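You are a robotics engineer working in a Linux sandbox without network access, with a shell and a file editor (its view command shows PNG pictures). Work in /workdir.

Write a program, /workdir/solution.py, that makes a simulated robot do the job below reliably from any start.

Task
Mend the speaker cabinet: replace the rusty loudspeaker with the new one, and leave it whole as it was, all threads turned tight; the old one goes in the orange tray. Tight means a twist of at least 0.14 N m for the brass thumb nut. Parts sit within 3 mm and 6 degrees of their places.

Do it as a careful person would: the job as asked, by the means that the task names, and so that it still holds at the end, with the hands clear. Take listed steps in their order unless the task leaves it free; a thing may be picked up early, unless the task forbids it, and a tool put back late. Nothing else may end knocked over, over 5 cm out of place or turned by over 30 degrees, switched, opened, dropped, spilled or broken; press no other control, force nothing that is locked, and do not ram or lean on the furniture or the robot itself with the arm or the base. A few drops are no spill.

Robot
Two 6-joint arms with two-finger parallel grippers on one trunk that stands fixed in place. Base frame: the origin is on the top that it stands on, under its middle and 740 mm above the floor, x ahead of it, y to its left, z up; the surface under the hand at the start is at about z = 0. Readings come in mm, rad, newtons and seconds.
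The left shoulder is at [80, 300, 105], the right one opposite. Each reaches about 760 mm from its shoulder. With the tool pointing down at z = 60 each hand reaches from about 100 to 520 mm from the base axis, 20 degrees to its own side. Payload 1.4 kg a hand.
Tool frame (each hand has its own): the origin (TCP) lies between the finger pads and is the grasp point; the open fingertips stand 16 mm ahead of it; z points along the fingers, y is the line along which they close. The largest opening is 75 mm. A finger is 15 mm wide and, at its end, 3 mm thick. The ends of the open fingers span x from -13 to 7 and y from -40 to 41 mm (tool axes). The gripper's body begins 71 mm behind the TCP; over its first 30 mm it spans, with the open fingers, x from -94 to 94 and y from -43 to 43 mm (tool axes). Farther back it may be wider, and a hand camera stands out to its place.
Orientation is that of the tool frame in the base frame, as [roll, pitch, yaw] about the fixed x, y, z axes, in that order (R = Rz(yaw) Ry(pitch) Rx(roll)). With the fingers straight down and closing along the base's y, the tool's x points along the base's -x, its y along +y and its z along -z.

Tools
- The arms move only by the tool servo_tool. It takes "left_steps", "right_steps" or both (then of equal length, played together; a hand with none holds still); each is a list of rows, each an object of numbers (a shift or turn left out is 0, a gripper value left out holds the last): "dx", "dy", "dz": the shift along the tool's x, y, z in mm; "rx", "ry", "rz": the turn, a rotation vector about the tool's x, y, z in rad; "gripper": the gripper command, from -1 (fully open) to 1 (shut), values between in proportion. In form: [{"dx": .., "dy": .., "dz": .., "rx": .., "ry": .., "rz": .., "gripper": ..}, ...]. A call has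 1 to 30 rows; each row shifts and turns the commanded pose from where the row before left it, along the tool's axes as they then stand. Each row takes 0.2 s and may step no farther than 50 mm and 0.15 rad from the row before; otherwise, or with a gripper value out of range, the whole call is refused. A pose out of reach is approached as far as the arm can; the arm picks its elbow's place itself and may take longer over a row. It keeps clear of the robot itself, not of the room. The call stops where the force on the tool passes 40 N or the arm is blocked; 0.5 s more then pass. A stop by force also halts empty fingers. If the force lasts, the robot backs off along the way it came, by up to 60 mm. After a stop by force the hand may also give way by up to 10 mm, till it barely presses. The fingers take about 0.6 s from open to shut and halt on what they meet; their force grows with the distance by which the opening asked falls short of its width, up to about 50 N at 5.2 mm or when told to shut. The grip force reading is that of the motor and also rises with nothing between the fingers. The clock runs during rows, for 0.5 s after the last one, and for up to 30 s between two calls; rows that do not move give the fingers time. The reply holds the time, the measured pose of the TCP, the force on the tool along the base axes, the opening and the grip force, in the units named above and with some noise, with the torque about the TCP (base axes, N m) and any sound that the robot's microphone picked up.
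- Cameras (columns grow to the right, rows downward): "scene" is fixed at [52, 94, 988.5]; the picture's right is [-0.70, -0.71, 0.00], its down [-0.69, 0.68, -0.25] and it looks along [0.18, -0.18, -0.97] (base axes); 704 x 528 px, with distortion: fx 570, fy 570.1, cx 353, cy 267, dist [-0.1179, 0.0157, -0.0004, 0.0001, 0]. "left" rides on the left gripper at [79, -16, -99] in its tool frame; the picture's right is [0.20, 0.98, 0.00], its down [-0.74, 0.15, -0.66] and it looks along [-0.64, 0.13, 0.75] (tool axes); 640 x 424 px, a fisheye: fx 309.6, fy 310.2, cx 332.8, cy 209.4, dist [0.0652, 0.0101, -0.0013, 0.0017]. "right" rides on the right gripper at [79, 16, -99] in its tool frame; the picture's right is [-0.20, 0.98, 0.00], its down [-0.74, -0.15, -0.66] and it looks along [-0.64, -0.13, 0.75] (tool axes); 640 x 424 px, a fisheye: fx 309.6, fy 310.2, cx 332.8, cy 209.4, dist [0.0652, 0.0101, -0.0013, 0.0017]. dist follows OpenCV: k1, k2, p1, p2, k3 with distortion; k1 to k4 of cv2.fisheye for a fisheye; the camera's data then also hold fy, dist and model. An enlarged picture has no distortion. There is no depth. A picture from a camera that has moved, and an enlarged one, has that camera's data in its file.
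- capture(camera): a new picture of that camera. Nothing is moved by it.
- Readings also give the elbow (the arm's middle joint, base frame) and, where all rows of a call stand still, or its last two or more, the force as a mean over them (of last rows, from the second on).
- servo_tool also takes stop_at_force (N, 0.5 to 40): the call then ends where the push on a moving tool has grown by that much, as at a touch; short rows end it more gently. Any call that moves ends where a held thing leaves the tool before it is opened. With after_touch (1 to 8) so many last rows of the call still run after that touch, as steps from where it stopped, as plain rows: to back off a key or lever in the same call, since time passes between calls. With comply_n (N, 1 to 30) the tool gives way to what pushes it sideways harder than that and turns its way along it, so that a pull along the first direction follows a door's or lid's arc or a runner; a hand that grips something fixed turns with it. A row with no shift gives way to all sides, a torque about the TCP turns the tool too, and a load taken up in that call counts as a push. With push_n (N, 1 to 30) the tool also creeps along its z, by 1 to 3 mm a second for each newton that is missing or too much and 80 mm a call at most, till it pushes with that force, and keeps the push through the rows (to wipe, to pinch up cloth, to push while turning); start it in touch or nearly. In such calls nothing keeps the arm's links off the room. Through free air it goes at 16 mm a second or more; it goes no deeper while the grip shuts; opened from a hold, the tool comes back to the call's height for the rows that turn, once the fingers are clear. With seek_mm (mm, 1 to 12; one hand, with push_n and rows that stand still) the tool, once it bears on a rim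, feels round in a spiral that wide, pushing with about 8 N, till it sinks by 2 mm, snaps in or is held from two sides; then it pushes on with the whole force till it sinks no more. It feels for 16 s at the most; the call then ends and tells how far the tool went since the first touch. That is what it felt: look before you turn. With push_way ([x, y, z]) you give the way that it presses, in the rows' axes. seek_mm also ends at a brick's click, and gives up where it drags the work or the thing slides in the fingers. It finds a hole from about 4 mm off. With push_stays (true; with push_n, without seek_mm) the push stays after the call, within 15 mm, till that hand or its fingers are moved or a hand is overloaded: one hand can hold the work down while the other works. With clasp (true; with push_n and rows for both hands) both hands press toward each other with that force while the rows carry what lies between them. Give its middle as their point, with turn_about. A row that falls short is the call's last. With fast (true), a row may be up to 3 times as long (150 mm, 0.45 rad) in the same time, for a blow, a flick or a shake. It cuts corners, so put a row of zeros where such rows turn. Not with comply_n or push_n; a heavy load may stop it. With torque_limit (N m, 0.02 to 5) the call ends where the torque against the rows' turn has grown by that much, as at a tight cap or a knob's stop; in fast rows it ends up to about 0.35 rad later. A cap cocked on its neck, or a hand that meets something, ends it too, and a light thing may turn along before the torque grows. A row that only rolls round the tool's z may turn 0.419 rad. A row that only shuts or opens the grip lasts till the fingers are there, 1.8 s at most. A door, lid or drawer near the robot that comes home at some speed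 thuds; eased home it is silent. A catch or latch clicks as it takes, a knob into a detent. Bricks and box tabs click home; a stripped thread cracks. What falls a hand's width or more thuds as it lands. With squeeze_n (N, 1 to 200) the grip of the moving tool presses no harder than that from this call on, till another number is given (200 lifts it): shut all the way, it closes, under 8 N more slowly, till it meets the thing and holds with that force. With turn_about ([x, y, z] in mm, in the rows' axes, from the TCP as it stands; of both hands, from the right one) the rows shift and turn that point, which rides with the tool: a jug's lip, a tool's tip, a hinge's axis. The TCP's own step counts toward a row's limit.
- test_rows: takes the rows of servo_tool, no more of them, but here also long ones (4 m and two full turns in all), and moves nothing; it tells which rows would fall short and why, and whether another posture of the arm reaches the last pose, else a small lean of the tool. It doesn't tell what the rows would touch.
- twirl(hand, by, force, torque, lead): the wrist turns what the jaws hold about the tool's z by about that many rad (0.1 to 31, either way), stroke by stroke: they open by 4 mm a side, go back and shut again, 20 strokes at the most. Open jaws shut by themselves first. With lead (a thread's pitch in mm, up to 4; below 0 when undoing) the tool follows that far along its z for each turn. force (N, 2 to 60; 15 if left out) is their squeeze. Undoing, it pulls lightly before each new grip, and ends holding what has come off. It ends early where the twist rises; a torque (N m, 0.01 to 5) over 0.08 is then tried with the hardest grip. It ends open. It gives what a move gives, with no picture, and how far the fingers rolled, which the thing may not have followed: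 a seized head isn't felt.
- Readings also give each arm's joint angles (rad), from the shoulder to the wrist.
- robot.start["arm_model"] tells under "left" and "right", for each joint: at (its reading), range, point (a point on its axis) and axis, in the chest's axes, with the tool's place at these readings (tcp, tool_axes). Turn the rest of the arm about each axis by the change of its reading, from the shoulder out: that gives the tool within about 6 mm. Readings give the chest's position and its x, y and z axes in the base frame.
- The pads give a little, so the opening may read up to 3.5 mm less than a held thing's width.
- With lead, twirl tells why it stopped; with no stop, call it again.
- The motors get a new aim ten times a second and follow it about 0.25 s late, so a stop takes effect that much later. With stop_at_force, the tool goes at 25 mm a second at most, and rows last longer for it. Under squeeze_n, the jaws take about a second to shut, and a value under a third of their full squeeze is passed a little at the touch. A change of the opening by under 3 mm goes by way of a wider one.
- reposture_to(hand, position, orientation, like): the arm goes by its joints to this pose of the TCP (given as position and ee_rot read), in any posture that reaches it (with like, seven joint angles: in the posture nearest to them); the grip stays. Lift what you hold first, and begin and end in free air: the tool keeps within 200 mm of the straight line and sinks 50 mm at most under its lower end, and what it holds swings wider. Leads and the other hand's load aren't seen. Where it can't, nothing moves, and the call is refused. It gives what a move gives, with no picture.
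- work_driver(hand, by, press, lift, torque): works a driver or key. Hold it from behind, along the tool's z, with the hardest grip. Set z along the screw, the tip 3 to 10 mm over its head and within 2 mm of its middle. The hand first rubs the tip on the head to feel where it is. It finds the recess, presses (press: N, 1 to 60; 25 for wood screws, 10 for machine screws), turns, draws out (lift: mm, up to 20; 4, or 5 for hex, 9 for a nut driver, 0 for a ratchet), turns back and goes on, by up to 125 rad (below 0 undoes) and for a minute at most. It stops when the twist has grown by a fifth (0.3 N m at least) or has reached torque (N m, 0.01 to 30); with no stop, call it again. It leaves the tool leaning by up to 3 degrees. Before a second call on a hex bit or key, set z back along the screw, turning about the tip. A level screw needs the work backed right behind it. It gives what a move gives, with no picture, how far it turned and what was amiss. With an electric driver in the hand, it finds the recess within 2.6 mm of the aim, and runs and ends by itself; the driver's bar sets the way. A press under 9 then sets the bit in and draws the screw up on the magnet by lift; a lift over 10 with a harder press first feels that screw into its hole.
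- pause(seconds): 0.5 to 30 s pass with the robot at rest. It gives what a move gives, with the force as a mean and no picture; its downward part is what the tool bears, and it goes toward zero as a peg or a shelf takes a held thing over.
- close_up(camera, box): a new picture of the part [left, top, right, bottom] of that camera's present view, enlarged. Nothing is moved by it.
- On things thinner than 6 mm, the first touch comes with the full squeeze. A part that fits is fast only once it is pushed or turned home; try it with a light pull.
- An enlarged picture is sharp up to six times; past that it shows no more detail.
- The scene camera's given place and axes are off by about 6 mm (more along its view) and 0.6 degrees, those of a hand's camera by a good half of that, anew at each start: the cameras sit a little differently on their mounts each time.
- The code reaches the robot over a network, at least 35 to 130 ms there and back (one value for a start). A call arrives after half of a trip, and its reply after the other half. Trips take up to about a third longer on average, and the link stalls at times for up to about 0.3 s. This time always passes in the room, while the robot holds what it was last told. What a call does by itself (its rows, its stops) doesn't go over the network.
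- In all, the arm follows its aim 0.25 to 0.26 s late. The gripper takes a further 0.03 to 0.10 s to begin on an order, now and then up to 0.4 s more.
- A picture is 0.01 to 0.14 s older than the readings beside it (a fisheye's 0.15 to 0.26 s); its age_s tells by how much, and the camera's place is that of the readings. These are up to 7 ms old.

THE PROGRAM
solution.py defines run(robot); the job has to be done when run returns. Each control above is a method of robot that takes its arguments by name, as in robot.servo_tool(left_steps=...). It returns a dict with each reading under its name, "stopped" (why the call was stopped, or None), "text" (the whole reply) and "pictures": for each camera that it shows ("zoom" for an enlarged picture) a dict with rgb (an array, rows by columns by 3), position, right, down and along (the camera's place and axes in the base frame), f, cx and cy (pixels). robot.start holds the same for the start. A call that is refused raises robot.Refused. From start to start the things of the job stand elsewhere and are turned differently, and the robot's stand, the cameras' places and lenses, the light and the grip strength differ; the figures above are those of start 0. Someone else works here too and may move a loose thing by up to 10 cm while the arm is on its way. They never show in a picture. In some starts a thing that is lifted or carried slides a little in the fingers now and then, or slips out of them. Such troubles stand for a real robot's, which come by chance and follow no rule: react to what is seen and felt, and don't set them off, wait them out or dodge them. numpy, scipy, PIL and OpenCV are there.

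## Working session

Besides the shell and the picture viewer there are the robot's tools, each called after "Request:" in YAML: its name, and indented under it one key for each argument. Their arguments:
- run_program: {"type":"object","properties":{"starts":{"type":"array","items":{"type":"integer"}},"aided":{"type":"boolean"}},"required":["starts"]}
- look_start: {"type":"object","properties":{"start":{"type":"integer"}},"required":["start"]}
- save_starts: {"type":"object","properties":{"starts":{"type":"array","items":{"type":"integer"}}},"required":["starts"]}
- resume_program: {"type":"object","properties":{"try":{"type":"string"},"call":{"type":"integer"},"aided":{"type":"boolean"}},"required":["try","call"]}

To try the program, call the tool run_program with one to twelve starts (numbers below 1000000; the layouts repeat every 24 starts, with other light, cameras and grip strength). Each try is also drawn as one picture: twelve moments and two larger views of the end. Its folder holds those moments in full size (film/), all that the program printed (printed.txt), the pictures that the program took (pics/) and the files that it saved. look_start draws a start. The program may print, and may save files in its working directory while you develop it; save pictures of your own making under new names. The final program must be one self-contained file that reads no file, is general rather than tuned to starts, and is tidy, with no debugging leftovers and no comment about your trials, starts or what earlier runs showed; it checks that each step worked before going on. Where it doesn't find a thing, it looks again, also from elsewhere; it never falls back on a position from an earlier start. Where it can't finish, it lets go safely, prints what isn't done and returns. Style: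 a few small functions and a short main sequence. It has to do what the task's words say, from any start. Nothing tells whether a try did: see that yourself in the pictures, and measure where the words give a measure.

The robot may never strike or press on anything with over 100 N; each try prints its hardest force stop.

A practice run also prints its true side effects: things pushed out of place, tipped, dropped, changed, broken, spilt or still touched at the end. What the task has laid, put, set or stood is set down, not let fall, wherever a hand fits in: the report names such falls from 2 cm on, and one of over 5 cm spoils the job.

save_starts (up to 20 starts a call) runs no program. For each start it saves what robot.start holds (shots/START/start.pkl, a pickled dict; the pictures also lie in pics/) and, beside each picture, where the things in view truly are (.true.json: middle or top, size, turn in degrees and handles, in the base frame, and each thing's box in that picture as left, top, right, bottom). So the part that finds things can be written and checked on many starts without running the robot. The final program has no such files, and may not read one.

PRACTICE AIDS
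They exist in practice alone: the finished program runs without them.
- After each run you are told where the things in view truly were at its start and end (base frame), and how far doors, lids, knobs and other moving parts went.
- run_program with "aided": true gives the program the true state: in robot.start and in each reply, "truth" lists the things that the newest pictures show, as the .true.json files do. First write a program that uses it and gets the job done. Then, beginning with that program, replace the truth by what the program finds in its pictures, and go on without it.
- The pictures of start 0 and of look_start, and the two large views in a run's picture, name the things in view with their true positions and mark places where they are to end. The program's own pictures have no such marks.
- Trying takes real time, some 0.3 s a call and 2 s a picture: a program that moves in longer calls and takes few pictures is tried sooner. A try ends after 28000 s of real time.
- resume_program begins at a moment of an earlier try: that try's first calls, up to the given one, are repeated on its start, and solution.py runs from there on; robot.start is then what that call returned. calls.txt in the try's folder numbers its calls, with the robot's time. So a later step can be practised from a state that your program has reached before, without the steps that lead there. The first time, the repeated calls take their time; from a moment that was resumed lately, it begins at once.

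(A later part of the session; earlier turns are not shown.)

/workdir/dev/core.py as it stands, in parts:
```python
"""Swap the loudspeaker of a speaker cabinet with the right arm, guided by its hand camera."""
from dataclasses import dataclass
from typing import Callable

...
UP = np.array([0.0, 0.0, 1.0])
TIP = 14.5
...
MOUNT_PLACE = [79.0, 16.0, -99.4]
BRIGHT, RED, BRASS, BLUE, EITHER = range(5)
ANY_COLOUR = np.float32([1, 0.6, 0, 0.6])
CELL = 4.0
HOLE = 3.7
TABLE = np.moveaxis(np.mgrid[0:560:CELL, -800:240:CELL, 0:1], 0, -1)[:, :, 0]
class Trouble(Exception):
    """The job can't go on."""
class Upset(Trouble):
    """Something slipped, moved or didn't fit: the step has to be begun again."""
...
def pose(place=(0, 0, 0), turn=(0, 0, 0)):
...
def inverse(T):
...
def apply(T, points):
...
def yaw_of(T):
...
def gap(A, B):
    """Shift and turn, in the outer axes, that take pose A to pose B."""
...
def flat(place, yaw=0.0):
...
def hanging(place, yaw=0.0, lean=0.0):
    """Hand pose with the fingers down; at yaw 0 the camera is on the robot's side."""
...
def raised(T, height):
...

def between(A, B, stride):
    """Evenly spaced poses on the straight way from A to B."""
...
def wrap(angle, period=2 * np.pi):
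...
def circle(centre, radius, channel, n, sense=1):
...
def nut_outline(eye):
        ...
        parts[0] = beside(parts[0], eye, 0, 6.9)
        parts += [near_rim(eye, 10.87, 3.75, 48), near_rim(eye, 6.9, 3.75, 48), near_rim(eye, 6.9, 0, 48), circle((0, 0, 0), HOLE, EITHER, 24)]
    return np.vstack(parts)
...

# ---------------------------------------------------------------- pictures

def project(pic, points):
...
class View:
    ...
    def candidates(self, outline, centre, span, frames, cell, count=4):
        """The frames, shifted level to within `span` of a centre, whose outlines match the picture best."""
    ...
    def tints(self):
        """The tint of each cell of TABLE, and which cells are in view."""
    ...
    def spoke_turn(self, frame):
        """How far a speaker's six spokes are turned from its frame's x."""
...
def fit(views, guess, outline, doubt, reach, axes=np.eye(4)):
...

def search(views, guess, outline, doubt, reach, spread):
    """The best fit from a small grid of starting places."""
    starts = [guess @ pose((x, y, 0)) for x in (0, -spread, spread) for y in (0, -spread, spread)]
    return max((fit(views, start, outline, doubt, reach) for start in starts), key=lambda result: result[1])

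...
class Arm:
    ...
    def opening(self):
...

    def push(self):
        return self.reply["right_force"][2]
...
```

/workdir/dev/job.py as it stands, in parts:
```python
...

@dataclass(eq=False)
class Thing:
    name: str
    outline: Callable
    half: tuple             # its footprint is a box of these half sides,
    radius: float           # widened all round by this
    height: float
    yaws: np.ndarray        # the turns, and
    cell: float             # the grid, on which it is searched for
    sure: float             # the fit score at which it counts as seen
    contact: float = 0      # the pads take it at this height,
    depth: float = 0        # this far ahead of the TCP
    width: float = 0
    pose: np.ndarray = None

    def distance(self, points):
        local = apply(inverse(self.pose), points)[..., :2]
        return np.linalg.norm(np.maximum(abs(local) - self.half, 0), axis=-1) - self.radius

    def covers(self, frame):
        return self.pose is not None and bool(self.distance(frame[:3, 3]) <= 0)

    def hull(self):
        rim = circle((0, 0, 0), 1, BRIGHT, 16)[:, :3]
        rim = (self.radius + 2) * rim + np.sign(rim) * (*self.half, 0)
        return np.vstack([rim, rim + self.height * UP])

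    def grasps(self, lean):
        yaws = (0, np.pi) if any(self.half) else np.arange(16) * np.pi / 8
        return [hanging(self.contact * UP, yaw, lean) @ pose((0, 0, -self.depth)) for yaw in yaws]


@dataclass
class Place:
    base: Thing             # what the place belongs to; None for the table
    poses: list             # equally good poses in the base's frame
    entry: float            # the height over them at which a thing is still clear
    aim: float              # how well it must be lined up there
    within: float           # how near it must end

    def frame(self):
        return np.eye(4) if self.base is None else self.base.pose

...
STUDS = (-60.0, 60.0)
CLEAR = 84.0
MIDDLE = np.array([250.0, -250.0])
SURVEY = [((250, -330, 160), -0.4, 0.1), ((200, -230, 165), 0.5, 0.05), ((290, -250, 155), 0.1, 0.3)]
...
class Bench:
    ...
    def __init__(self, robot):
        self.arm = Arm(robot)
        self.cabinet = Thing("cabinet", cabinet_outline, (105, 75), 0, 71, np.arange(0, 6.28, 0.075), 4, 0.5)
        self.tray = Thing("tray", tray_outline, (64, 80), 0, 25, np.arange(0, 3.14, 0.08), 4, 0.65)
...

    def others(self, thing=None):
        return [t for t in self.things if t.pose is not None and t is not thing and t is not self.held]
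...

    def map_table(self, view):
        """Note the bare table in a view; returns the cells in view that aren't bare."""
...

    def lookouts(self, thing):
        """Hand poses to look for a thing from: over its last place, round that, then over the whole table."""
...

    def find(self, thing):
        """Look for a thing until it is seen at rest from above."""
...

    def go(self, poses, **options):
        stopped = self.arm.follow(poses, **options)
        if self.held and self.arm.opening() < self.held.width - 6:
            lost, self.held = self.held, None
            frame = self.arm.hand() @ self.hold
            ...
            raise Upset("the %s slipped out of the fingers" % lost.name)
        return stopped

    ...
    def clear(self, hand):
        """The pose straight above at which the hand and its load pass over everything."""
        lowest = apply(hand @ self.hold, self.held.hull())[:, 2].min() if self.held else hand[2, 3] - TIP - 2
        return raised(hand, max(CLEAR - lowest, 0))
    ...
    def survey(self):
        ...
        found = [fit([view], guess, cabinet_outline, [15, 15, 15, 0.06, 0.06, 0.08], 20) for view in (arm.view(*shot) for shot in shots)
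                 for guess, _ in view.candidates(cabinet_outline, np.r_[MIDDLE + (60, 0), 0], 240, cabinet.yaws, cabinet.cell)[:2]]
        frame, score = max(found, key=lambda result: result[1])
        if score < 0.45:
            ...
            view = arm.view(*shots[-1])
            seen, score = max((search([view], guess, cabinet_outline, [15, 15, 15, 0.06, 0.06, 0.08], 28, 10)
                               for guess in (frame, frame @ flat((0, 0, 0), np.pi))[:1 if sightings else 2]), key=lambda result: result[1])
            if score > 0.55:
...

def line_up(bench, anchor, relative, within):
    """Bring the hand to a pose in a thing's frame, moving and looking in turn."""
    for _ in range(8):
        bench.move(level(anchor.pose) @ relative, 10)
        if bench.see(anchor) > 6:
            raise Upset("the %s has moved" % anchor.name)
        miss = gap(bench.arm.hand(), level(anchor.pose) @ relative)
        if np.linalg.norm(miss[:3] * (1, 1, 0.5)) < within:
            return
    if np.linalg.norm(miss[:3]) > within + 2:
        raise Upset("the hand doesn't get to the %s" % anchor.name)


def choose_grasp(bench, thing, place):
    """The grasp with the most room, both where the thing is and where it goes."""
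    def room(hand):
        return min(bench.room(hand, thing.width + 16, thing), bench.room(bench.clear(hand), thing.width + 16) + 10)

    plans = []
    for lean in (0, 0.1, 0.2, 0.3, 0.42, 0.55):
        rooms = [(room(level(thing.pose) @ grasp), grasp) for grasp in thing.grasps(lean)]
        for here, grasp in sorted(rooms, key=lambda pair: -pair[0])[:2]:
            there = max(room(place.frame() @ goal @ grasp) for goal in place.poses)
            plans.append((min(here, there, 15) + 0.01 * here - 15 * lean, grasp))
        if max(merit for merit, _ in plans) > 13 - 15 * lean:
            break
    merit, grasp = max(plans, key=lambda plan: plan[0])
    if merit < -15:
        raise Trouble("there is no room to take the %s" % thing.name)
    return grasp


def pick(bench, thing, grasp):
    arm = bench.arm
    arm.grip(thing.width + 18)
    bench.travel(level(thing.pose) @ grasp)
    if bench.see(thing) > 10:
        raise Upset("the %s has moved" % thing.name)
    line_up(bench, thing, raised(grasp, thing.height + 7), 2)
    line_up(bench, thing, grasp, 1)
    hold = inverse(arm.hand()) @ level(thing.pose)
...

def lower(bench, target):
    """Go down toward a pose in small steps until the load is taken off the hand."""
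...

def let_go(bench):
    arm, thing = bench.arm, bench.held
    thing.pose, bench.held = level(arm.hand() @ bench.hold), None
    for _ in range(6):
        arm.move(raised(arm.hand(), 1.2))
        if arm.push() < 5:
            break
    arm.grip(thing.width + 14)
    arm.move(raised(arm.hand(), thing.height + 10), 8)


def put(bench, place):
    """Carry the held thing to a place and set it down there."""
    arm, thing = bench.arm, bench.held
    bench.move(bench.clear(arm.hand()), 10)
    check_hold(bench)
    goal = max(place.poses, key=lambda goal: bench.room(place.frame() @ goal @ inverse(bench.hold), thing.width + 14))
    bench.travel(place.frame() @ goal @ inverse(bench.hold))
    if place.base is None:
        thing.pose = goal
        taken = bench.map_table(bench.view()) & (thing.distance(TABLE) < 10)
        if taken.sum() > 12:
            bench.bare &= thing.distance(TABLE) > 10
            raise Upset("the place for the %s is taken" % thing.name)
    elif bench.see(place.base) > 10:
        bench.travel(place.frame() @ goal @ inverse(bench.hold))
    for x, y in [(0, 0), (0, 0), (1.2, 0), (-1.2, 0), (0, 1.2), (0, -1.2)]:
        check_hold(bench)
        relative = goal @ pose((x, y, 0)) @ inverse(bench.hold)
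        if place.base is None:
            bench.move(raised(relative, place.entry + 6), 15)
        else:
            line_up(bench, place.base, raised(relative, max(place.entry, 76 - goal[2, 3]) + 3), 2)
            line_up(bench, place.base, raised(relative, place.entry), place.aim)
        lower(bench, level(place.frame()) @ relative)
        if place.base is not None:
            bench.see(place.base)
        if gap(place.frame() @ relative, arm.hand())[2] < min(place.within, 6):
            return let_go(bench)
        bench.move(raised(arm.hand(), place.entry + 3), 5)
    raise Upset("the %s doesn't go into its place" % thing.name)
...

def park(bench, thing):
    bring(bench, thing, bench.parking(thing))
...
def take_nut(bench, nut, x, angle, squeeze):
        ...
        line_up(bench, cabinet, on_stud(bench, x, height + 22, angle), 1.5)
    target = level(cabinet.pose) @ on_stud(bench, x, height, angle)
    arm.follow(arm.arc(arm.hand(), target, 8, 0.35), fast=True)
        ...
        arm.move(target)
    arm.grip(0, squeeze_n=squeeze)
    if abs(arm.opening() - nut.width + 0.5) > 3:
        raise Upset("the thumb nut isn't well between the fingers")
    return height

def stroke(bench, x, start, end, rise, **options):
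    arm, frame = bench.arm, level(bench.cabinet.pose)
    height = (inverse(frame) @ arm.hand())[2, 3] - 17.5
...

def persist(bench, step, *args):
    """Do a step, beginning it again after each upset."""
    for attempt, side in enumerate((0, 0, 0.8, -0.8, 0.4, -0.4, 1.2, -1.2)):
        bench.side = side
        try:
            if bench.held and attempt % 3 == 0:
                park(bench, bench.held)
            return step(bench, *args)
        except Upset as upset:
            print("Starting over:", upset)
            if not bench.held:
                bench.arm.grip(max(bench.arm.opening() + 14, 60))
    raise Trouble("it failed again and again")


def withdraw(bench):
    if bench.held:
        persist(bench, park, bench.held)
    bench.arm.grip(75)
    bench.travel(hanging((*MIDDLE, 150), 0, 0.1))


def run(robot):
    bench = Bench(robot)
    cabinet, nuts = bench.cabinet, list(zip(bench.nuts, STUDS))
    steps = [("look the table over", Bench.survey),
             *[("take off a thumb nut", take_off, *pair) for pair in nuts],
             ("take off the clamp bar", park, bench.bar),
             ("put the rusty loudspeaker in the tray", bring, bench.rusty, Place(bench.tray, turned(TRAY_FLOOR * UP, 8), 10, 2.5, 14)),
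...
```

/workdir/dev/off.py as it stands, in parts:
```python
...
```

View /workdir/v/b.png

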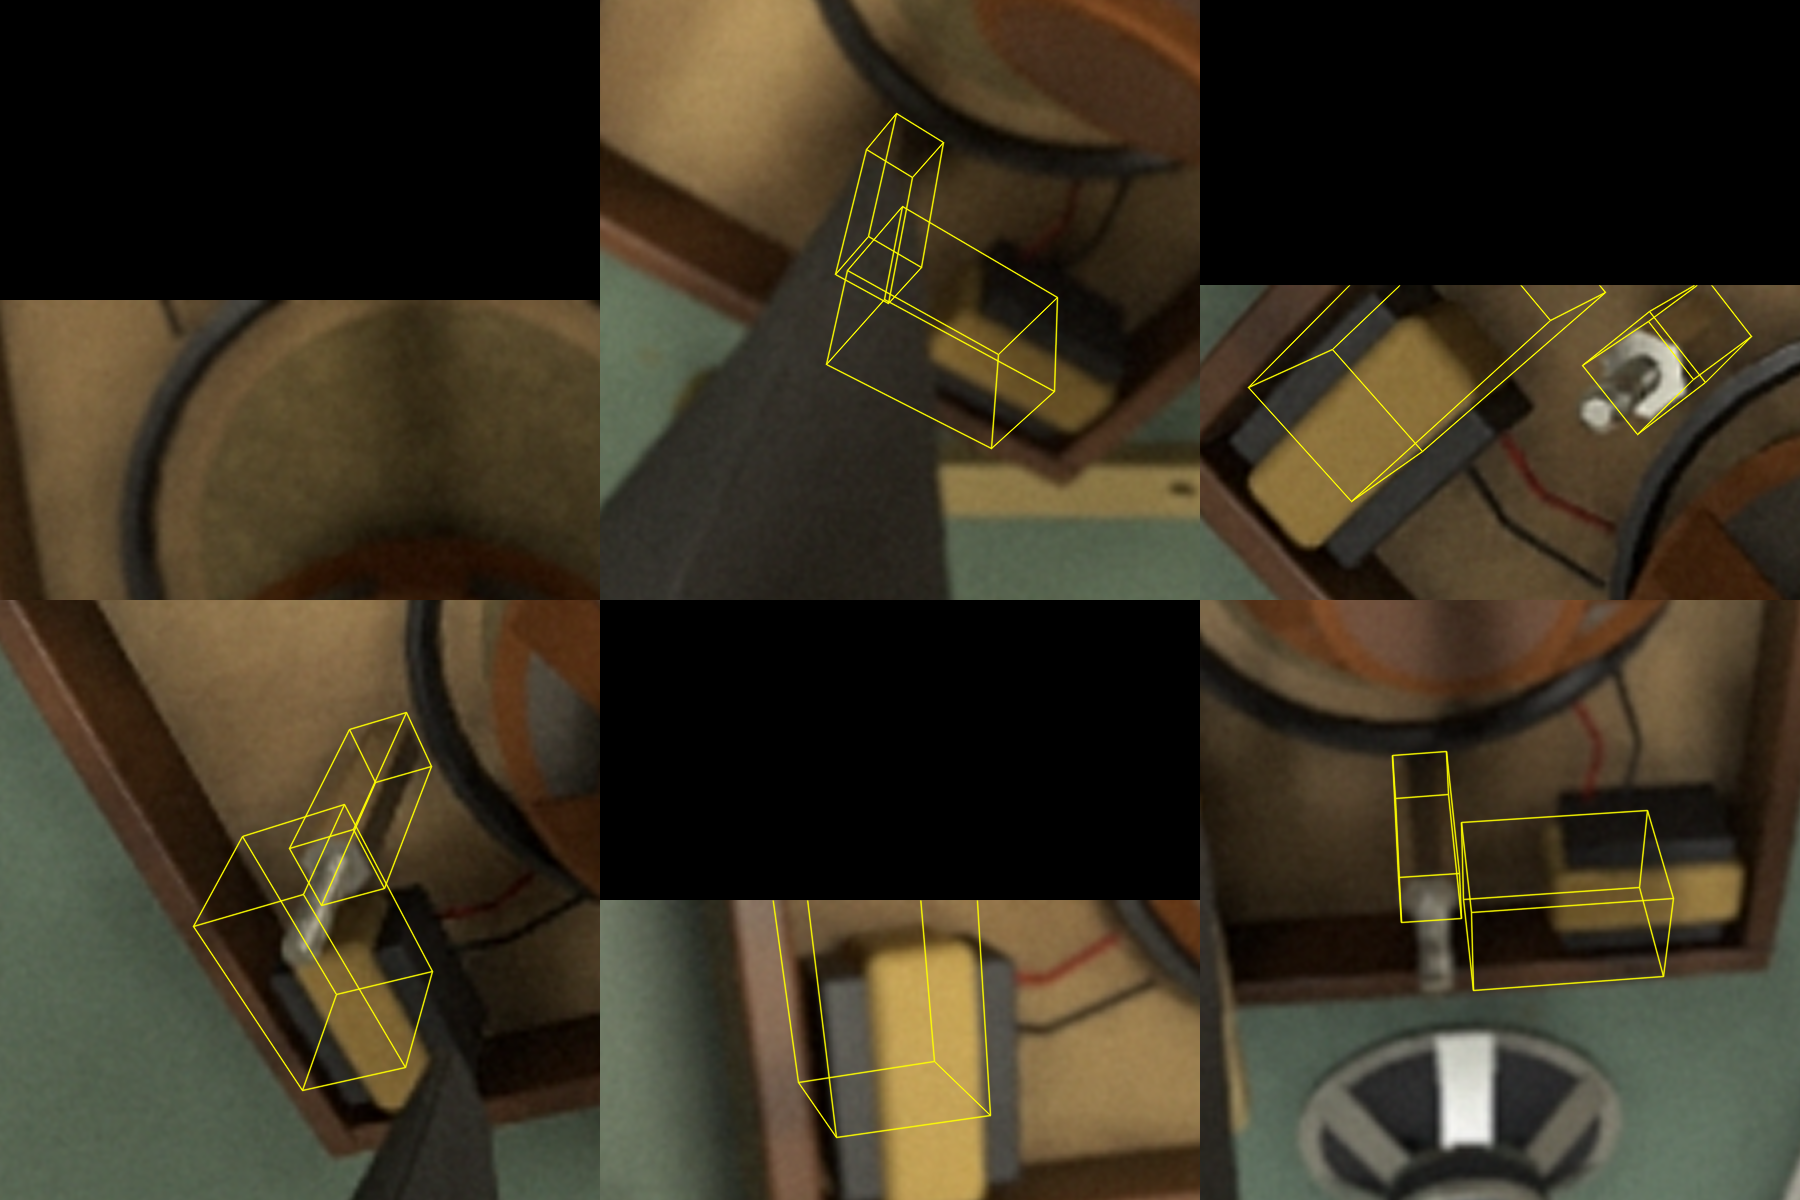

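```bash
cd /workdir/dev; python3 - <<'E'
s=open('core.py').read()
s=s.replace("CELL = 4.0\nHOLE = 3.7","CELL = 4.0").replace("circle((0, 0, 0), HOLE, EITHER, 24)","circle((0, 0, 0), 3.7, EITHER, 24)")
s=s.replace('''from dataclasses import dataclass
''','''from contextlib import suppress
from dataclasses import dataclass
''')
s=s.replace('''def between(A, B, stride):''','''def lean_of(hold):
    """How far the hand leans while a thing, held at this pose in its frame, is upright."""
    return np.arctan2(-hold[0, 2], -hold[2, 2])


def between(A, B, stride):''')
s=s.replace('''# ---------------------------------------------------------------- pictures
''','''def finger_points(opening):
    z = np.linspace(-60, TIP, 14)
    back, front, thick = (np.interp(z, (-60, -12, TIP), ends) for ends in ((-60, -31, -5), (12, 8.5, 6), (20, 8, 4)))
    return np.vstack([np.c_[x, side * (opening / 2 + y), z] for x in np.linspace(back, front, 5) for y in (0 * z, thick) for side in (-1, 1)])


# ---------------------------------------------------------------- pictures
''')
s=s.replace('''BRIGHT, RED, BRASS''','''BODY = [(x, y, -68) for x in (-94, -45, 15) for y in (-43, 0, 43)] + [(-94, -43, -101), (-94, 43, -101), (96, 16, -99), (79, 33, -99), (79, -1, -99), (83, 16, -80)]
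BRIGHT, RED, BRASS''',1)
s=s.replace('''def search(views''','''def best(results):
    return max(results, key=lambda result: result[1])


def search(views''')
s=s.replace("return max((fit(views, start, outline, doubt, reach) for start in starts), key=lambda result: result[1])","return best(fit(views, start, outline, doubt, reach) for start in starts)")
s=s.replace('''    def push(self):''','''    def push(self):''')
open('core.py','w').write(s)

s=open('job.py').read()
def swap(a,b,new):
    global s
    i=s.index(a); j=s.index(b,i); s=s[:i]+new+s[j:]
swap("@dataclass(eq=False)","@dataclass\nclass Place",'''@dataclass(eq=False)
class Thing:
    name: str
    outline: Callable
    half: tuple             # its footprint is a box of these half sides,
    radius: float           # widened all round by this
    height: float
    blocks: list            # what the hand must miss: x, y, half sides, radius and top of each prism
    cell: float             # the grid on which it is searched for
    sure: float             # the fit score at which it counts as seen
    contact: float = 0      # the pads take it at this height,
    depth: float = 0        # this far ahead of the TCP
    width: float = 0
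    pose: np.ndarray = None
    astray: bool = False    # it may lie askew, and at any height

    def frame(self):
        return self.pose if self.astray else level(self.pose)

    def distance(self, points):
        local = apply(inverse(self.pose), points)[..., :2]
        return np.linalg.norm(np.maximum(abs(local) - self.half, 0), axis=-1) - self.radius

    def covers(self, frame):
        return self.pose is not None and bool(self.distance(frame[:3, 3]) <= 0)

    def clearance(self, points):
        """How far the points keep from its blocks; being just over one counts for more than being beside it."""
        local, blocks = apply(inverse(self.frame()), points)[:, None], np.array(self.blocks)
        out = abs(local[..., :2] - blocks[:, :2]) - blocks[:, 2:4]
        aside = np.linalg.norm(np.maximum(out, 0), axis=-1) + np.minimum(out.max(-1), 0) - blocks[:, 4]
        return np.maximum(aside, 3 * (local[..., 2] - blocks[:, 5]) + 9).min()

    def hull(self):
        rim = circle((0, 0, 0), 1, BRIGHT, 16)[:, :3]
        rim = (self.radius + 2) * rim + np.sign(rim) * (*self.half, 0)
        return np.vstack([rim, rim + self.height * UP])

    def lowest(self, frame):
        return apply(frame, self.hull())[:, 2].min()

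    def stands(self, yaw=0.0):
        """Upright poses at the origin, turned finely enough for a search."""
        yaws = np.arange(0, 2 * np.pi, 2 * self.cell / max(self.half)) if any(self.half) else [0]
        return [flat((0, 0, 0), yaw + turn) for turn in yaws]

    def attitudes(self, cell):
        """Poses with its middle at the origin, in which it may have come to rest."""
        if any(self.half):
            turns = [stand @ pose(turn=(0, tilt, 0)) for stand in self.stands() for tilt in (0, 0.15, 0.3)]
        else:
            step, most = 3.3 * cell / self.radius, np.pi if self.radius < self.height else 0.85
            turns = [turn @ pose(turn=(0, tilt, 0)) for tilt in np.linspace(0, most, int(most / step) + 2)
                     for turn in turned((0, 0, 0), int(2 * np.pi * np.sin(tilt) / step) + 1)]
        return [turn @ pose(-self.height / 2 * UP) for turn in turns]

    def grasps(self, lean):
        """Hand poses in its frame that lean so far from the vertical, with the fingertips above what it rests on."""
        frame = self.frame()
        for turn in turned(self.contact * UP, 2 if any(self.half) else 16):
            up = (frame @ turn)[2]
            hand = frame @ turn @ hanging((0, 0, 0), 0, lean + np.arctan2(-up[0], up[2])) @ pose((0, 0, -self.depth))
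            tips = apply(hand, finger_points(self.width + PLAY))[:, 2].min()
            yield inverse(frame) @ raised(hand, max(self.lowest(frame) + 1.5 - tips, 0))


''')
s=s.replace("return np.eye(4) if self.base is None else self.base.pose","return np.eye(4) if self.base is None else self.base.frame()")
s=s.replace("CLEAR = 84.0\n","""CLEAR, PLAY = 84.0, 12.0
CABINET = [(0, 0, 0, 0, 52, 16.7), (80, 45, 13, 19, 0, 39)] + [
    block for s in (-1, 1) for block in ((0, 71 * s, 105, 4, 0, 32), (101 * s, 0, 4, 75, 0, 32), (60 * s, 0, 0, 0, 6, 49), (60 * s, 0, 0, 0, 3, 71))]
TRAY = [block for s in (-1, 1) for block in ((62 * s, 0, 2, 80, 0, 25), (0, 78 * s, 64, 2, 0, 25))]
SPEAKER = [(0, 0, 0, 0, radius, top) for radius, top in ((46, 3), (38, 8), (30, 15), (22, 38))]
""")
swap("        self.cabinet = Thing(","    def others",'''        self.cabinet = Thing("cabinet", cabinet_outline, (105, 75), 0, 71, CABINET, 4, 0.5)
        self.tray = Thing("tray", tray_outline, (64, 80), 0, 25, TRAY, 4, 0.65)
        self.bar = Thing("clamp bar", bar_outline, (71, 10), 0, 9, [(0, 0, 71, 10, 0, 9)], 2, 0.55, 6, 11.5, 20)
        self.nuts = [Thing("thumb nut", nut_outline, (0, 0), 11, 13, [(0, 0, 0, 0, 11, 13)], 1.5, 0.6, 8.4, 9.1, 21.5) for _ in STUDS]
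        self.rusty = Thing("rusty loudspeaker", speaker_outline, (0, 0), 46, 38, SPEAKER, 2.5, 0.42, 28.5, 8.5, 43.5)
        self.new = Thing("new loudspeaker", new_speaker_outline, (0, 0), 46, 38, SPEAKER, 2.5, 0.45, 28.5, 8.5, 43.5)
        self.things = [self.cabinet, self.tray, self.bar, self.rusty, self.new, *self.nuts]
        self.held = self.hold = self.dropped = self.green = None
        self.side, self.wall = 0.0, -np.inf
        self.bare, self.unknown = np.zeros(TABLE.shape[:2], bool), np.zeros(TABLE.shape[:2])

''')
swap("    def map_table(","    def lookouts",'''    def close_up(self, thing, frame):
        """An enlarged view round a pose of a thing."""
        arm = self.arm
        seen = inverse(arm.hand() @ arm.mount) @ frame
        pixels = project(arm.robot.start["pictures"]["right"], apply(seen, thing.outline(inverse(seen)[:3, 3])[:, :3]))
        return arm.view(arm.picture(np.clip(np.r_[pixels.min(0) - 65, pixels.max(0) + 65], 0, (640, 424) * 2)), arm.joints())

    def map_table(self, view):
        """Note the bare table in a view; returns the cells in view that aren't bare."""
        tint, shown = view.tints()
        bare = shown & (abs(tint - self.green) < (0.075, 0.12)).all(-1)
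        self.bare |= cv2.morphologyEx(np.uint8(bare), cv2.MORPH_OPEN, np.ones((3, 3))) > 0
        self.wall = TABLE[0, self.bare.sum(0) >= 8, 1].min(initial=MIDDLE[1])
        known = np.any([self.bare] + [thing.distance(TABLE) < 10 for thing in self.others() if not thing.astray], 0)
        self.unknown = CELL * cv2.distanceTransform(np.uint8(~known), cv2.DIST_L2, 5)
        return shown & ~bare

    def note(self, thing, frame, view):
        """Give a thing the pose in which it was seen; what lies in it goes along."""
        if thing is self.new:
            frame = frame @ flat((0, 0, 0), view.spoke_turn(frame))
        if thing.pose is not None and thing in (self.bar, self.tray) and frame[:3, 0] @ thing.pose[:3, 0] < 0:
            frame = frame @ flat((0, 0, 0), np.pi)
        if thing in (self.cabinet, self.tray):
            for part in [t for t in self.others(thing) if thing.covers(t.pose)]:
                part.pose = frame @ inverse(thing.pose) @ part.pose
        thing.pose = frame

    def possible(self, thing, frame):
        """Whether a thing can lie so: borne by something, and not where another of its shape is known to be."""
        foot = raised(frame @ pose(thing.height / 2 * UP), -thing.height / 2)
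        if any(t.covers(foot) and (t.half, t.radius) == (thing.half, thing.radius) for t in self.others(thing)):
            return False
        if thing is not self.cabinet and self.cabinet.covers(foot):
            return thing is not self.tray and FLOOR / 2 < foot[2, 3] < 75
        propped = thing.astray and any(t.distance(foot[:3, 3]) < thing.half[0] + thing.radius for t in self.others(thing))
        return -9 < foot[2, 3] < (50 if propped else self.floor(foot) + 9)

    def rest(self, thing, frame):
        """The height at which an upright thing near this pose would rest."""
        if thing in (self.cabinet, self.tray):
            return 0.0
        levels = [self.floor(frame)] + [BAR_SEAT, NUT_SEAT, THREAD_END] * self.cabinet.covers(frame)
        return min(levels, key=lambda height: abs(height - frame[2, 3]))

    def spot(self, thing, view, span=130):
        """Whether the thing shows in the view, where it was or round about; it then gets its pose."""
        def fitted(guess, reach=14 if thing.cell > 2 else 9):
            rise, tilt = (2.5, 0.02) if thing is self.cabinet else (0.1 if thing in self.nuts else 1.0, 0.004)
            doubt = [5, 5, rise, tilt, tilt, 0.05 if any(thing.half) else 1e-4]
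            frame, score = fit([view], guess, thing.outline, doubt, reach, pose(turn=guess[:3, :3].T))
            elsewhere = np.linalg.norm(gap(last, frame)[:2]) > 15
            return frame, (score - 0.13 * elsewhere) * self.possible(thing, frame)

        last = flat((*self.arm.hand()[:2, 3], 0)) if thing.pose is None else thing.pose
        rest = self.rest(thing, last)
        results = [fitted(last if thing.astray else level(last, rest), *reach) for reach in ((), (4,))]
        if best(results)[1] < thing.sure + 0.12 and span and not thing.astray:
            for height in {rest, 0.0, FLOOR if thing.width else 0.0}:
                found = view.candidates(thing.outline, level(last, height)[:3, 3], span, thing.stands(yaw_of(last)), thing.cell)
                results += [fitted(guess) for guess, merit in found if merit > 0.55]
        frame, score = best(results)
        if score >= thing.sure:
            self.note(thing, frame, view)
        return score >= thing.sure

    def see(self, thing):
        """Look at a thing from here; returns how far it has moved."""
        before = thing.pose
        if not self.spot(thing, self.view()):
            raise Upset("the %s isn't where it was" % thing.name)
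        return np.linalg.norm(gap(before, thing.pose)[:2])

''')
swap("    def find(self","    def go(self",'''    def look_from(self, target):
        self.travel(target)
        view = self.view()
        if self.cabinet.distance(target[:3, 3]) < 20:
            self.spot(self.cabinet, view, 0)
        self.map_table(view)
        return view

    def find(self, thing):
        """Look for a thing until it is seen at rest from above."""
        self.move(self.clear(self.arm.hand()), 10)
        self.arm.grip(75)
        for _ in range(0 if thing.astray else 5):
            before = thing.pose
            if not any(self.spot(thing, self.look_from(target), 260 if count or before is None else 150)
                       for count, target in enumerate(self.lookouts(thing))):
                break
            if before is not None and np.linalg.norm(gap(before, thing.pose)[:2]) < 15:
                return
        if not (thing.width and self.hunt(thing)):
            raise Trouble("the %s wasn't found" % thing.name)

    def askew(self, thing, views, centre, span, cell, heights):
        """Fits of a thing in any attitude near a place, the best first."""
        def fitted(guess, reach):
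            doubt = [8, 8, 8, 0.04, 0.12, 0.05] if any(thing.half) else [8, 8, 8, 0.12, 0.12, 1e-4]
            frame, score = fit(views, guess, thing.outline, doubt, reach, pose(thing.height / 2 * UP))
            return frame, score * self.possible(thing, frame)

        frames = [raised(frame, height) for frame in thing.attitudes(cell) for height in heights]
        results = [fitted(guess, 20) for view in views for guess, _ in view.candidates(thing.outline, centre, span, frames, cell, 20)]
        for _ in range(2):
            results.sort(key=lambda result: -result[1])
            results[:6] = [best([result, fitted(result[0], 14)]) for result in results[:6]]
        return sorted(results, key=lambda result: -result[1])

    def inspect(self, nut, sightings):
        """Look closely at the likeliest places of a nut; its hub side, with fewer clear edges, gets a bonus."""
        results = []
        for frame, score in sightings:
            if score > 0.45 and len(results) < 3 and all(np.linalg.norm(gap(frame, other)[:2]) > 15 for other, _ in results):
                fits = self.askew(nut, [self.close_up(nut, frame)], apply(frame, 6.5 * UP), 7, 0.9, [0])
                results.append(best((found, merit + 0.07 * (found[2, 2] < 0.5)) for found, merit in fits))
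        return results or [(sightings[0][0], 0)]

    def hunt(self, thing):
        """Whether a thing that may lie askew is found, by pairs of views; a clear sighting ends the search sooner."""
        thing.astray, results = True, []
        for count, target in enumerate(self.lookouts(thing)):
            beside_it = pose((0, np.copysign(50, MIDDLE[1] - target[1, 3]), 0)) @ target
            views = [self.look_from(beside_it), self.look_from(target)]
            sightings = self.askew(thing, views, target[:3, 3] * (1, 1, 0), 120, thing.cell, thing.height / 2 + np.array([0, 15, 32, 52]))
            results.append((*best(self.inspect(thing, sightings) if thing in self.nuts else sightings), views[1]))
            frame, score, view = best(results)
            if score > max(0.76 - 0.04 * count, 0.6):
                rest = self.rest(thing, frame)
                thing.astray = frame[2, 2] < 0.996 or abs(frame[2, 3] - rest) > 5
                self.note(thing, frame if thing.astray else level(frame, rest), view)
                return True
        return False

    def room(self, hand, opening, thing=None):
        """How far, in mm, a hand pose keeps from the joints' ends, the wall, the robot, unknown ground and the things."""
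        arm = self.arm
        joints = arm.solve(hand, arm.true_at)
        if joints is None:
            return -100.0
        body = np.vstack([apply(hand, BODY), apply(hand @ inverse(arm.read_at(joints)) @ arm.chain(joints)[3], arm.wrist)])
        points = np.vstack([body, apply(hand, finger_points(opening))])
        cells = np.clip(np.int32((body - TABLE[0, 0])[:, :2] / CELL), 0, np.array(self.bare.shape) - 1)
        gaps = [300 * arm.slack(joints), points[:, 1].min() - self.wall, np.hypot(*points[:, :2].T).min() - 50,
                np.maximum(np.hypot(*(points[:, :2] - arm.pivots[0, :2]).T) - 55, points[:, 2] - 160).min(),
                body[:, 2].min(), (0.6 * body[:, 2] + 20 - self.unknown[cells[:, 0], cells[:, 1]]).min()]
        return min(*gaps, *(t.clearance(points) for t in self.others(thing)), 25) - 2 * abs(joints[5] - self.side)

''')
swap("            lost, self.held = self.held, None","        return stopped",'''            lost = self.dropped = self.held
            frame = self.arm.hand() @ self.hold
            self.held, lost.pose, lost.astray = None, level(frame, self.floor(frame)), True
            raise Upset("the %s slipped out of the fingers" % lost.name)
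''')
s=s.replace("lowest = apply(hand @ self.hold, self.held.hull())[:, 2].min() if self.held","lowest = self.held.lowest(hand @ self.hold) if self.held")
s=s.replace("np.r_[MIDDLE + (60, 0), 0], 240, cabinet.yaws, cabinet.cell)[:2]]","np.r_[MIDDLE + (60, 0), 0], 240, cabinet.stands(), cabinet.cell, 2)]")
s=s.replace("frame, score = max(found, key=lambda result: result[1])","frame, score = best(found)")
s=s.replace('''            seen, score = max((search([view], guess, cabinet_outline, [15, 15, 15, 0.06, 0.06, 0.08], 28, 10)
                               for guess in (frame, frame @ flat((0, 0, 0), np.pi))[:1 if sightings else 2]), key=lambda result: result[1])''','''            seen, score = best(search([view], frame @ turn, cabinet_outline, [15, 15, 15, 0.06, 0.06, 0.08], 28, 10)
                               for turn in turned((0, 0, 0), 1 if sightings else 2))''')
swap("def line_up(","def lower(",'''def line_up(bench, anchor, relative, within):
    """Bring the hand to a pose in a thing's frame, moving and looking in turn."""
    arm = bench.arm
    for _ in range(8):
        if bench.move(anchor.frame() @ relative, 10, stop_at_force=18) or arm.push() > 20:
            arm.move(raised(arm.hand(), 8))
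            raise Upset("something is in the way at the %s" % anchor.name)
        if bench.see(anchor) > 6:
            raise Upset("the %s has moved" % anchor.name)
        miss = gap(arm.hand(), anchor.frame() @ relative)
        if np.linalg.norm(miss[:3] * (1, 1, 0.5)) < within:
            return
    if np.linalg.norm(miss[:3]) > within + 2:
        raise Upset("the hand doesn't get to the %s" % anchor.name)


def access(bench, thing, hand):
    return min(bench.room(hand, thing.width + PLAY, thing), bench.room(bench.clear(hand), thing.width + PLAY, thing) + 10)


def choose_grasp(bench, thing, place):
    """The grasp with the most room where the thing is and where it goes; failing that, one that rights it most."""
    plans = []
    for lean in (0, 0.1, 0.2, 0.3, 0.42, 0.55, -0.2, -0.4, 0.75, -0.6):
        options = []
        for grasp in thing.grasps(lean):
            hand = thing.frame() @ grasp
            here, awkward = access(bench, thing, hand), 15 * abs(lean_of(inverse(grasp))) + 25 * abs(hand[2, 1])
            if here > -3:
                options.append((min(here, 15) + 0.01 * here - awkward, here, grasp))
        for merit, here, grasp in sorted(options, key=lambda option: -option[0])[:3]:
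            there = max(access(bench, thing, place.frame() @ goal @ grasp) for goal in place.poses)
            plans.append((grasp, merit - np.clip(min(here, 15) - there, 0, 25)))
        if plans and best(plans)[1] > 13 - 15 * lean and not thing.astray:
            break
    if not plans:
        raise Trouble("there is no room to take the %s" % thing.name)
    return best(plans)[0]


def close_on(arm, thing, squeeze):
    arm.grip(0, squeeze_n=squeeze)
    if abs(arm.opening() - thing.width + 0.5) > 3:
        arm.grip(thing.width + PLAY)
        raise Upset("the %s isn't well between the fingers" % thing.name)


def pick(bench, thing, grasp):
    arm = bench.arm
    arm.grip(thing.width + PLAY)
    bench.travel(thing.frame() @ grasp)
    if bench.see(thing) > 10:
        raise Upset("the %s has moved" % thing.name)
    up, closing = thing.frame()[2, :3], grasp[:3, 1]
    line_up(bench, thing, pose((up - up @ closing * closing) * (thing.height + 7)) @ grasp, 2)
    line_up(bench, thing, grasp, 1)
    hold = inverse(arm.hand()) @ thing.frame()
    close_on(arm, thing, 45)
    bench.held, bench.hold = thing, pose((0, -hold[1, 3] - thing.contact * hold[1, 2], 0)) @ hold
    start, inside = arm.hand(), bench.cabinet.covers(thing.pose)
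    seated = inverse(bench.cabinet.pose) @ start
    for rise in (9, 27):
        stuck = bench.move(raised(start, rise), 3, stop_at_force=16)
        if inside:
            bench.spot(bench.cabinet, bench.view(), 0)
        if stuck or gap(bench.cabinet.pose @ seated, arm.hand())[2] < rise - 5.5:
            lower(bench, start)
            let_go(bench)
            raise Upset("the %s doesn't come up" % thing.name)


def check_hold(bench):
    """Whether the thing shows in the fingers; notes how it sits there."""
    thing, hand, results = bench.held, bench.arm.hand(), []
    view, axes = bench.close_up(thing, hand @ bench.hold), inverse(bench.hold) @ pose((0, 0, thing.depth))
    for x, z, tilt in [(0, 0, 0), (0, 4, 0), (4, 0, 0), (-4, 0, 0), (0, 0, 0.15), (0, 0, -0.15), (0, 8, 0), (0, 0, 0.35), (0, 0, -0.35)]:
        guess = hand @ bench.hold @ axes @ pose((x, 0, z), (0, tilt, 0)) @ inverse(axes)
        results.append(fit([view], guess, thing.outline, [3, 0.3, 3, 0.003, 0.06, 0.006], 20, axes))
        if results[-1][1] > thing.sure + 0.15:
            break
    frame, score = best(results)
    if score > thing.sure - 0.1:
        bench.hold = inverse(hand) @ frame
    return score > thing.sure - 0.1


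''')
swap("def let_go(","def park(",'''def let_go(bench):
    """Ease off, open and rise."""
    arm, thing = bench.arm, bench.held
    thing.pose, bench.held, bench.dropped = arm.hand() @ bench.hold, None, None
    thing.astray = thing.pose[2, 2] < 0.99
    for _ in range(6):
        arm.move(raised(arm.hand(), 1.2))
        if arm.push() < 5:
            break
    arm.grip(thing.width + PLAY)
    arm.move(raised(arm.hand(), thing.height + 10), 8)


def choose_goal(bench, place):
    """The held thing's pose at a place, with the room there; on the table it may stay tilted, to tip over by itself."""
    thing, hold, options = bench.held, bench.hold, []
    for lean in {np.clip(lean_of(hold), -0.8 * most, most) for most in (0.3, 0.55, 0.75)} if place.base is None else [lean_of(hold)]:
        tilt = pose(turn=(lean_of(hold) - lean) * hold[1, :3])
        for goal in place.poses:
            goal = goal @ raised(tilt, -thing.lowest(tilt))
            room = access(bench, thing, place.frame() @ goal @ inverse(hold))
            options.append(((goal, room), min(room, 8) + 0.1 * room - 15 * abs(lean_of(hold) - lean)))
    return best(options)[0]


def put(bench, place):
    """Carry the held thing to a place and set it down there."""
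    arm, thing = bench.arm, bench.held
    bench.move(bench.clear(arm.hand()), 10)
    check_hold(bench)
    goal, room = choose_goal(bench, place)
    if room < -6 and place.base is not None:
        put(bench, bench.parking(thing))
        raise Upset("the %s has to be taken anew" % thing.name)
    bench.travel(place.frame() @ goal @ inverse(bench.hold))
    if place.base is None:
        thing.pose = place.poses[0]
        if (bench.map_table(bench.view()) & (thing.distance(TABLE) < 10)).sum() > 12:
            bench.bare &= thing.distance(TABLE) > 10
            raise Upset("the place for the %s is taken" % thing.name)
    elif bench.see(place.base) > 10:
        bench.travel(place.frame() @ goal @ inverse(bench.hold))
    for x, y in [(0, 0), (0, 0), (1.2, 0), (-1.2, 0), (0, 1.2), (0, -1.2)]:
        if not check_hold(bench) and place.base is not None:
            raise Upset("the %s doesn't show in the fingers" % thing.name)
        relative = pose((x, y, 0)) @ goal @ inverse(bench.hold)
        if place.base is None:
            bench.move(raised(relative, place.entry + 6), 15, stop_at_force=18)
        else:
            line_up(bench, place.base, raised(relative, max(place.entry, 76 - goal[2, 3]) + 3), 2)
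            line_up(bench, place.base, raised(relative, place.entry), place.aim)
        lower(bench, place.frame() @ relative)
        if place.base is not None:
            bench.spot(place.base, bench.view(), 0)
        if gap(place.frame() @ relative, arm.hand())[2] < min(place.within, 6):
            return let_go(bench)
        bench.move(raised(arm.hand(), place.entry + 3), 5)
    raise Upset("the %s doesn't go into its place" % thing.name)


def arrived(thing, place):
    miss = gap(place.frame() @ place.poses[0], thing.pose)
    return np.linalg.norm(miss[:2]) < place.within and miss[2] < 5 and not thing.astray


def bring(bench, thing, place):
    """Take a thing to a place and see that it is there."""
    if bench.held is not thing:
        bench.find(thing)
        if arrived(thing, place) and bench.dropped is not thing:
            return
        pick(bench, thing, choose_grasp(bench, thing, place))
    put(bench, place)
    if place.base is not None:
        bench.spot(place.base, bench.view())
    if not (bench.spot(thing, bench.view()) and arrived(thing, place)):
        thing.astray = True
        raise Upset("the %s doesn't sit in its place" % thing.name)


''')
swap("    arm.grip(0, squeeze_n=squeeze)\n    if abs(arm.opening() - nut.width","    return height",'''    close_on(arm, nut, squeeze)
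''')
s=s.replace("level(cabinet.pose)","cabinet.frame()").replace("level(bench.cabinet.pose)","bench.cabinet.frame()")
swap("def persist(","def run(",'''def persist(bench, step, *args):
    """Do a step, beginning it again after each upset, with the wrist turned another way."""
    for attempt, side in enumerate((0, 0, 0.8, -0.8, 0.4, -0.4, 1.2, -1.2, 0, 0.8, -0.8, 0)):
        bench.side = side
        try:
            if bench.held and attempt % 3 == 0:
                park(bench, bench.held)
            return step(bench, *args)
        except Upset as upset:
            print("Starting over:", upset)
    raise Trouble("it failed again and again")


def withdraw(bench):
    """Set down what is still held, on a free place or else straight below, and take the hand away."""
    arm = bench.arm
    with suppress(Trouble, arm.robot.Refused):
        if bench.held:
            put(bench, bench.parking(bench.held))
    with suppress(Trouble, arm.robot.Refused):
        if bench.held:
            lower(bench, raised(arm.hand(), -bench.held.lowest(arm.hand() @ bench.hold)))
            let_go(bench)
        arm.grip(arm.opening() + PLAY)
        bench.travel(hanging((*MIDDLE, 150), 0, 0.1))


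''')
open('job.py','w').write(s)
E
./mk core.py job.py; wc -l ../solution.py; python3 -m pyflakes ../solution.py 2>&1 | head
cat > o9.py <<'E'
from logs import *
import time,re
seen=set()
for d in sorted(glob.glob('/workdir/runs/02[345]_start*'),reverse=True):
    s=int(d.split('start')[-1])
    if s in seen: continue
    run=d.split('/')[-1][:3]
    try: SN=pickle.load(open(d+'/fits.pkl','rb'))[1]; snap=SN[1][2] if run!='025' else pickle.load(open(d+'/drops.pkl','rb'))[0]['snap']
    except Exception as e: continue
    seen.add(s); r,T=load_start(s); b=Bench(r); b.arm.errors,b.arm.mount,b.bare,b.wall,b.green=snap['errors'],snap['mount'],snap['bare'],snap['wall'],snap['green']
    for t,p in zip(b.things,snap['poses']): t.pose=p
    known=np.any([b.bare]+[t.distance(TABLE)<10 for t in b.others()],0); b.unknown=CELL*cv2.distanceTransform(np.uint8(~known),cv2.DIST_L2,5)
    C=b.cabinet.frame(); out=[]; t0=time.time()
    for n,x in zip(b.nuts,STUDS): n.pose=C@flat((x,0,THREAD_END))
    def plan(t,P):
        g=choose_grasp(b,t,P); h=t.frame()@g; a=access(b,t,h); U=b.unknown; b.unknown=U*0; a0=access(b,t,h); b.unknown=U
        b.held,b.hold=t,inverse(g); goal,room=choose_goal(b,P); b.held=None; t.pose=P.frame()@goal
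        out.append('%s %d/%.2f %d%s %d'%(t.name.split()[0][:3],np.degrees(wrap(yaw_of(h)-np.pi-b.arm.bearing(h[:,3]))),lean_of(inverse(g)),a,'U' if a0>a+.5 else '',room))
    for t in (*b.nuts,b.bar): plan(t,b.parking(t))
    plan(b.rusty,Place(b.tray, turned(TRAY_FLOOR * UP, 8), 10, 2.5, 14)); plan(b.new,Place(b.cabinet, turned(FLOOR * UP, 6), 9, 0.8, 2.5)); plan(b.bar,Place(b.cabinet, turned(BAR_SEAT * UP, 1), 24.5, 0.6, 2.5))
    for n,x in zip(b.nuts,STUDS): plan(n,stud(b,x))
    print(s,' | '.join(out),round(time.time()-t0),flush=True)
E
OMP_NUM_THREADS=1 timeout 500 python3 o9.py
```

```text
1241 ../solution.py
python3.13: No module named pyflakes
7 thu 6/0.00 13 24 | thu -7/0.00 13 24 | cla -66/0.00 13 23 | rus -66/0.00 23 24 | new 62/0.00 23 23 | cla -38/0.00 23 13 | thu 13/0.00 24 13 | thu 2/0.00 24 13 5
5 thu -1/0.00 13 21 | thu -5/0.00 13 22 | cla -58/0.00 13 24 | rus -58/0.00 23 24 | new 65/0.00 22 23 | cla -32/0.00 24 13 | thu -64/0.00 19 13 | thu -33/0.00 22 13 4
22 thu 9/0.00 13 19 | thu -4/0.00 13 23 | cla 92/0.00 12 23 | rus 92/0.00 22 24 | new 93/0.00 22 17 | cla 47/0.00 23 12 | thu -6/0.00 19 13 | thu -56/0.00 23 13 4
2 thu 12/0.00 13 24 | thu 3/0.00 13 24 | cla -80/0.00 13 24 | rus -80/0.00 22 24 | new 90/0.00 22 22 | cla 14/0.00 24 13 | thu 25/0.00 24 13 | thu -9/0.00 24 13 7
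18 thu 6/0.00 13 21 | thu 3/0.00 13 19 | cla 60/0.00 13 22 | rus 60/0.00 23 24 | new -15/0.00 24 23 | cla 0/0.00 22 13 | thu 42/0.00 21 13 | thu 56/0.00 19 13 7
17 thu -6/0.00 13 23 | thu -3/0.00 13 24 | cla -83/0.00 13 24 | rus -83/0.00 22 24 | new 31/0.00 23 18 | cla -18/0.00 24 13 | thu -48/0.00 23 13 | thu 12/0.00 24 13 5
12 thu -2/0.00 13 22 | thu 3/0.00 13 24 | cla -77/0.00 13 24 | rus -77/0.00 22 24 | new 29/0.00 24 18 | cla 13/0.00 24 13 | thu -33/0.00 22 13 | thu -8/0.00 24 13 3
10 thu -1/0.00 13 22 | thu 1/0.00 13 24 | cla -78/0.00 13 24 | rus -78/0.00 22 24 | new 67/0.00 22 18 | cla -28/0.00 24 13 | thu -51/0.00 22 13 | thu 16/0.00 24 13 2
1 thu -2/0.00 13 22 | thu 0/0.00 13 21 | cla -79/0.00 13 23 | rus -79/0.00 22 24 | new 102/0.00 21 22 | cla 48/0.00 23 13 | thu -54/0.00 22 13 | thu -109/0.00 21 13 3
9 thu -16/0.00 13 21 | thu -13/0.00 13 24 | cla -70/0.00 13 24 | rus -70/0.00 22 24 | new 58/0.00 23 22 | cla -17/0.00 24 13 | thu -64/0.00 21 13 | thu -31/0.00 24 13 4
8 thu 6/0.00 13 18 | thu 4/0.00 13 21 | cla 84/0.00 13 24 | rus 84/0.00 22 24 | new 50/0.00 23 18 | cla 20/0.00 24 13 | thu 79/0.00 20 13 | thu -83/0.00 21 13 5
6 thu -2/0.00 13 18 | thu -3/0.00 13 22 | cla 51/0.00 14 22 | rus 51/0.00 23 -12 | new -8/0.00 24 17 | cla 78/0.00 22 14 | thu 25/0.00 18 13 | thu -69/0.00 22 13 9
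4 thu -34/0.00 12 21 | thu 3/0.00 13 22 | cla 62/0.00 13 23 | rus 62/0.00 22 -2 | new -39/0.00 23 22 | cla -4/0.00 23 13 | thu 47/0.00 21 12 | thu 78/0.00 22 13 8
3 thu -4/0.00 13 22 | thu -7/0.00 13 22 | cla 48/0.00 14 22 | rus 48/0.20 23 22 | new 6/0.00 24 23 | cla 81/0.00 22 14 | thu 24/0.00 22 13 | thu -72/0.00 22 13 7
23 thu 5/0.00 13 22 | thu 1/0.00 13 21 | cla 58/0.00 13 21 | rus 58/0.00 23 -12 | new 0/0.00 24 23 | cla 30/0.00 21 13 | thu 39/0.00 22 13 | thu 119/0.00 21 13 3
20 thu -8/0.00 13 21 | thu -8/0.00 13 23 | cla 69/0.00 13 23 | rus 69/0.00 22 23 | new 58/0.00 23 17 | cla 10/0.00 23 13 | thu 77/0.00 19 13 | thu 41/0.00 23 13 3
19 thu 2/0.00 13 23 | thu 10/0.00 13 24 | cla 84/0.00 13 23 | rus 84/0.00 22 24 | new -8/0.00 24 22 | cla 29/0.00 23 13 | thu 9/0.00 23 13 | thu 3/0.00 24 13 4
16 thu 0/0.00 13 24 | thu 0/0.00 13 23 | cla 54/0.00 14 24 | rus 54/0.00 23 7 | new 7/0.00 24 17 | cla 29/0.00 24 14 | thu 25/0.00 24 13 | thu -17/0.00 23 13 3
15 thu 0/0.00 13 22 | thu -8/0.00 13 24 | cla 27/0.00 14 24 | rus 27/0.00 24 -3 | new 46/0.00 14 19 | cla 9/0.00 24 14 | thu 19/0.00 22 13 | thu 8/0.00 24 13 6
13 thu 6/0.00 13 24 | thu -11/0.00 13 24 | cla -92/0.00 12 24 | rus -92/0.00 22 24 | new 30/0.00 23 22 | cla 28/0.00 24 12 | thu 2/0.00 24 13 | thu -25/0.00 24 13 6
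11 thu 8/0.00 13 18 | thu 7/0.00 13 20 | cla 86/0.00 12 24 | rus 86/0.00 22 24 | new 77/0.00 22 18 | cla 23/0.00 24 12 | thu 109/0.00 18 13 | thu 68/0.00 20 13 5
```

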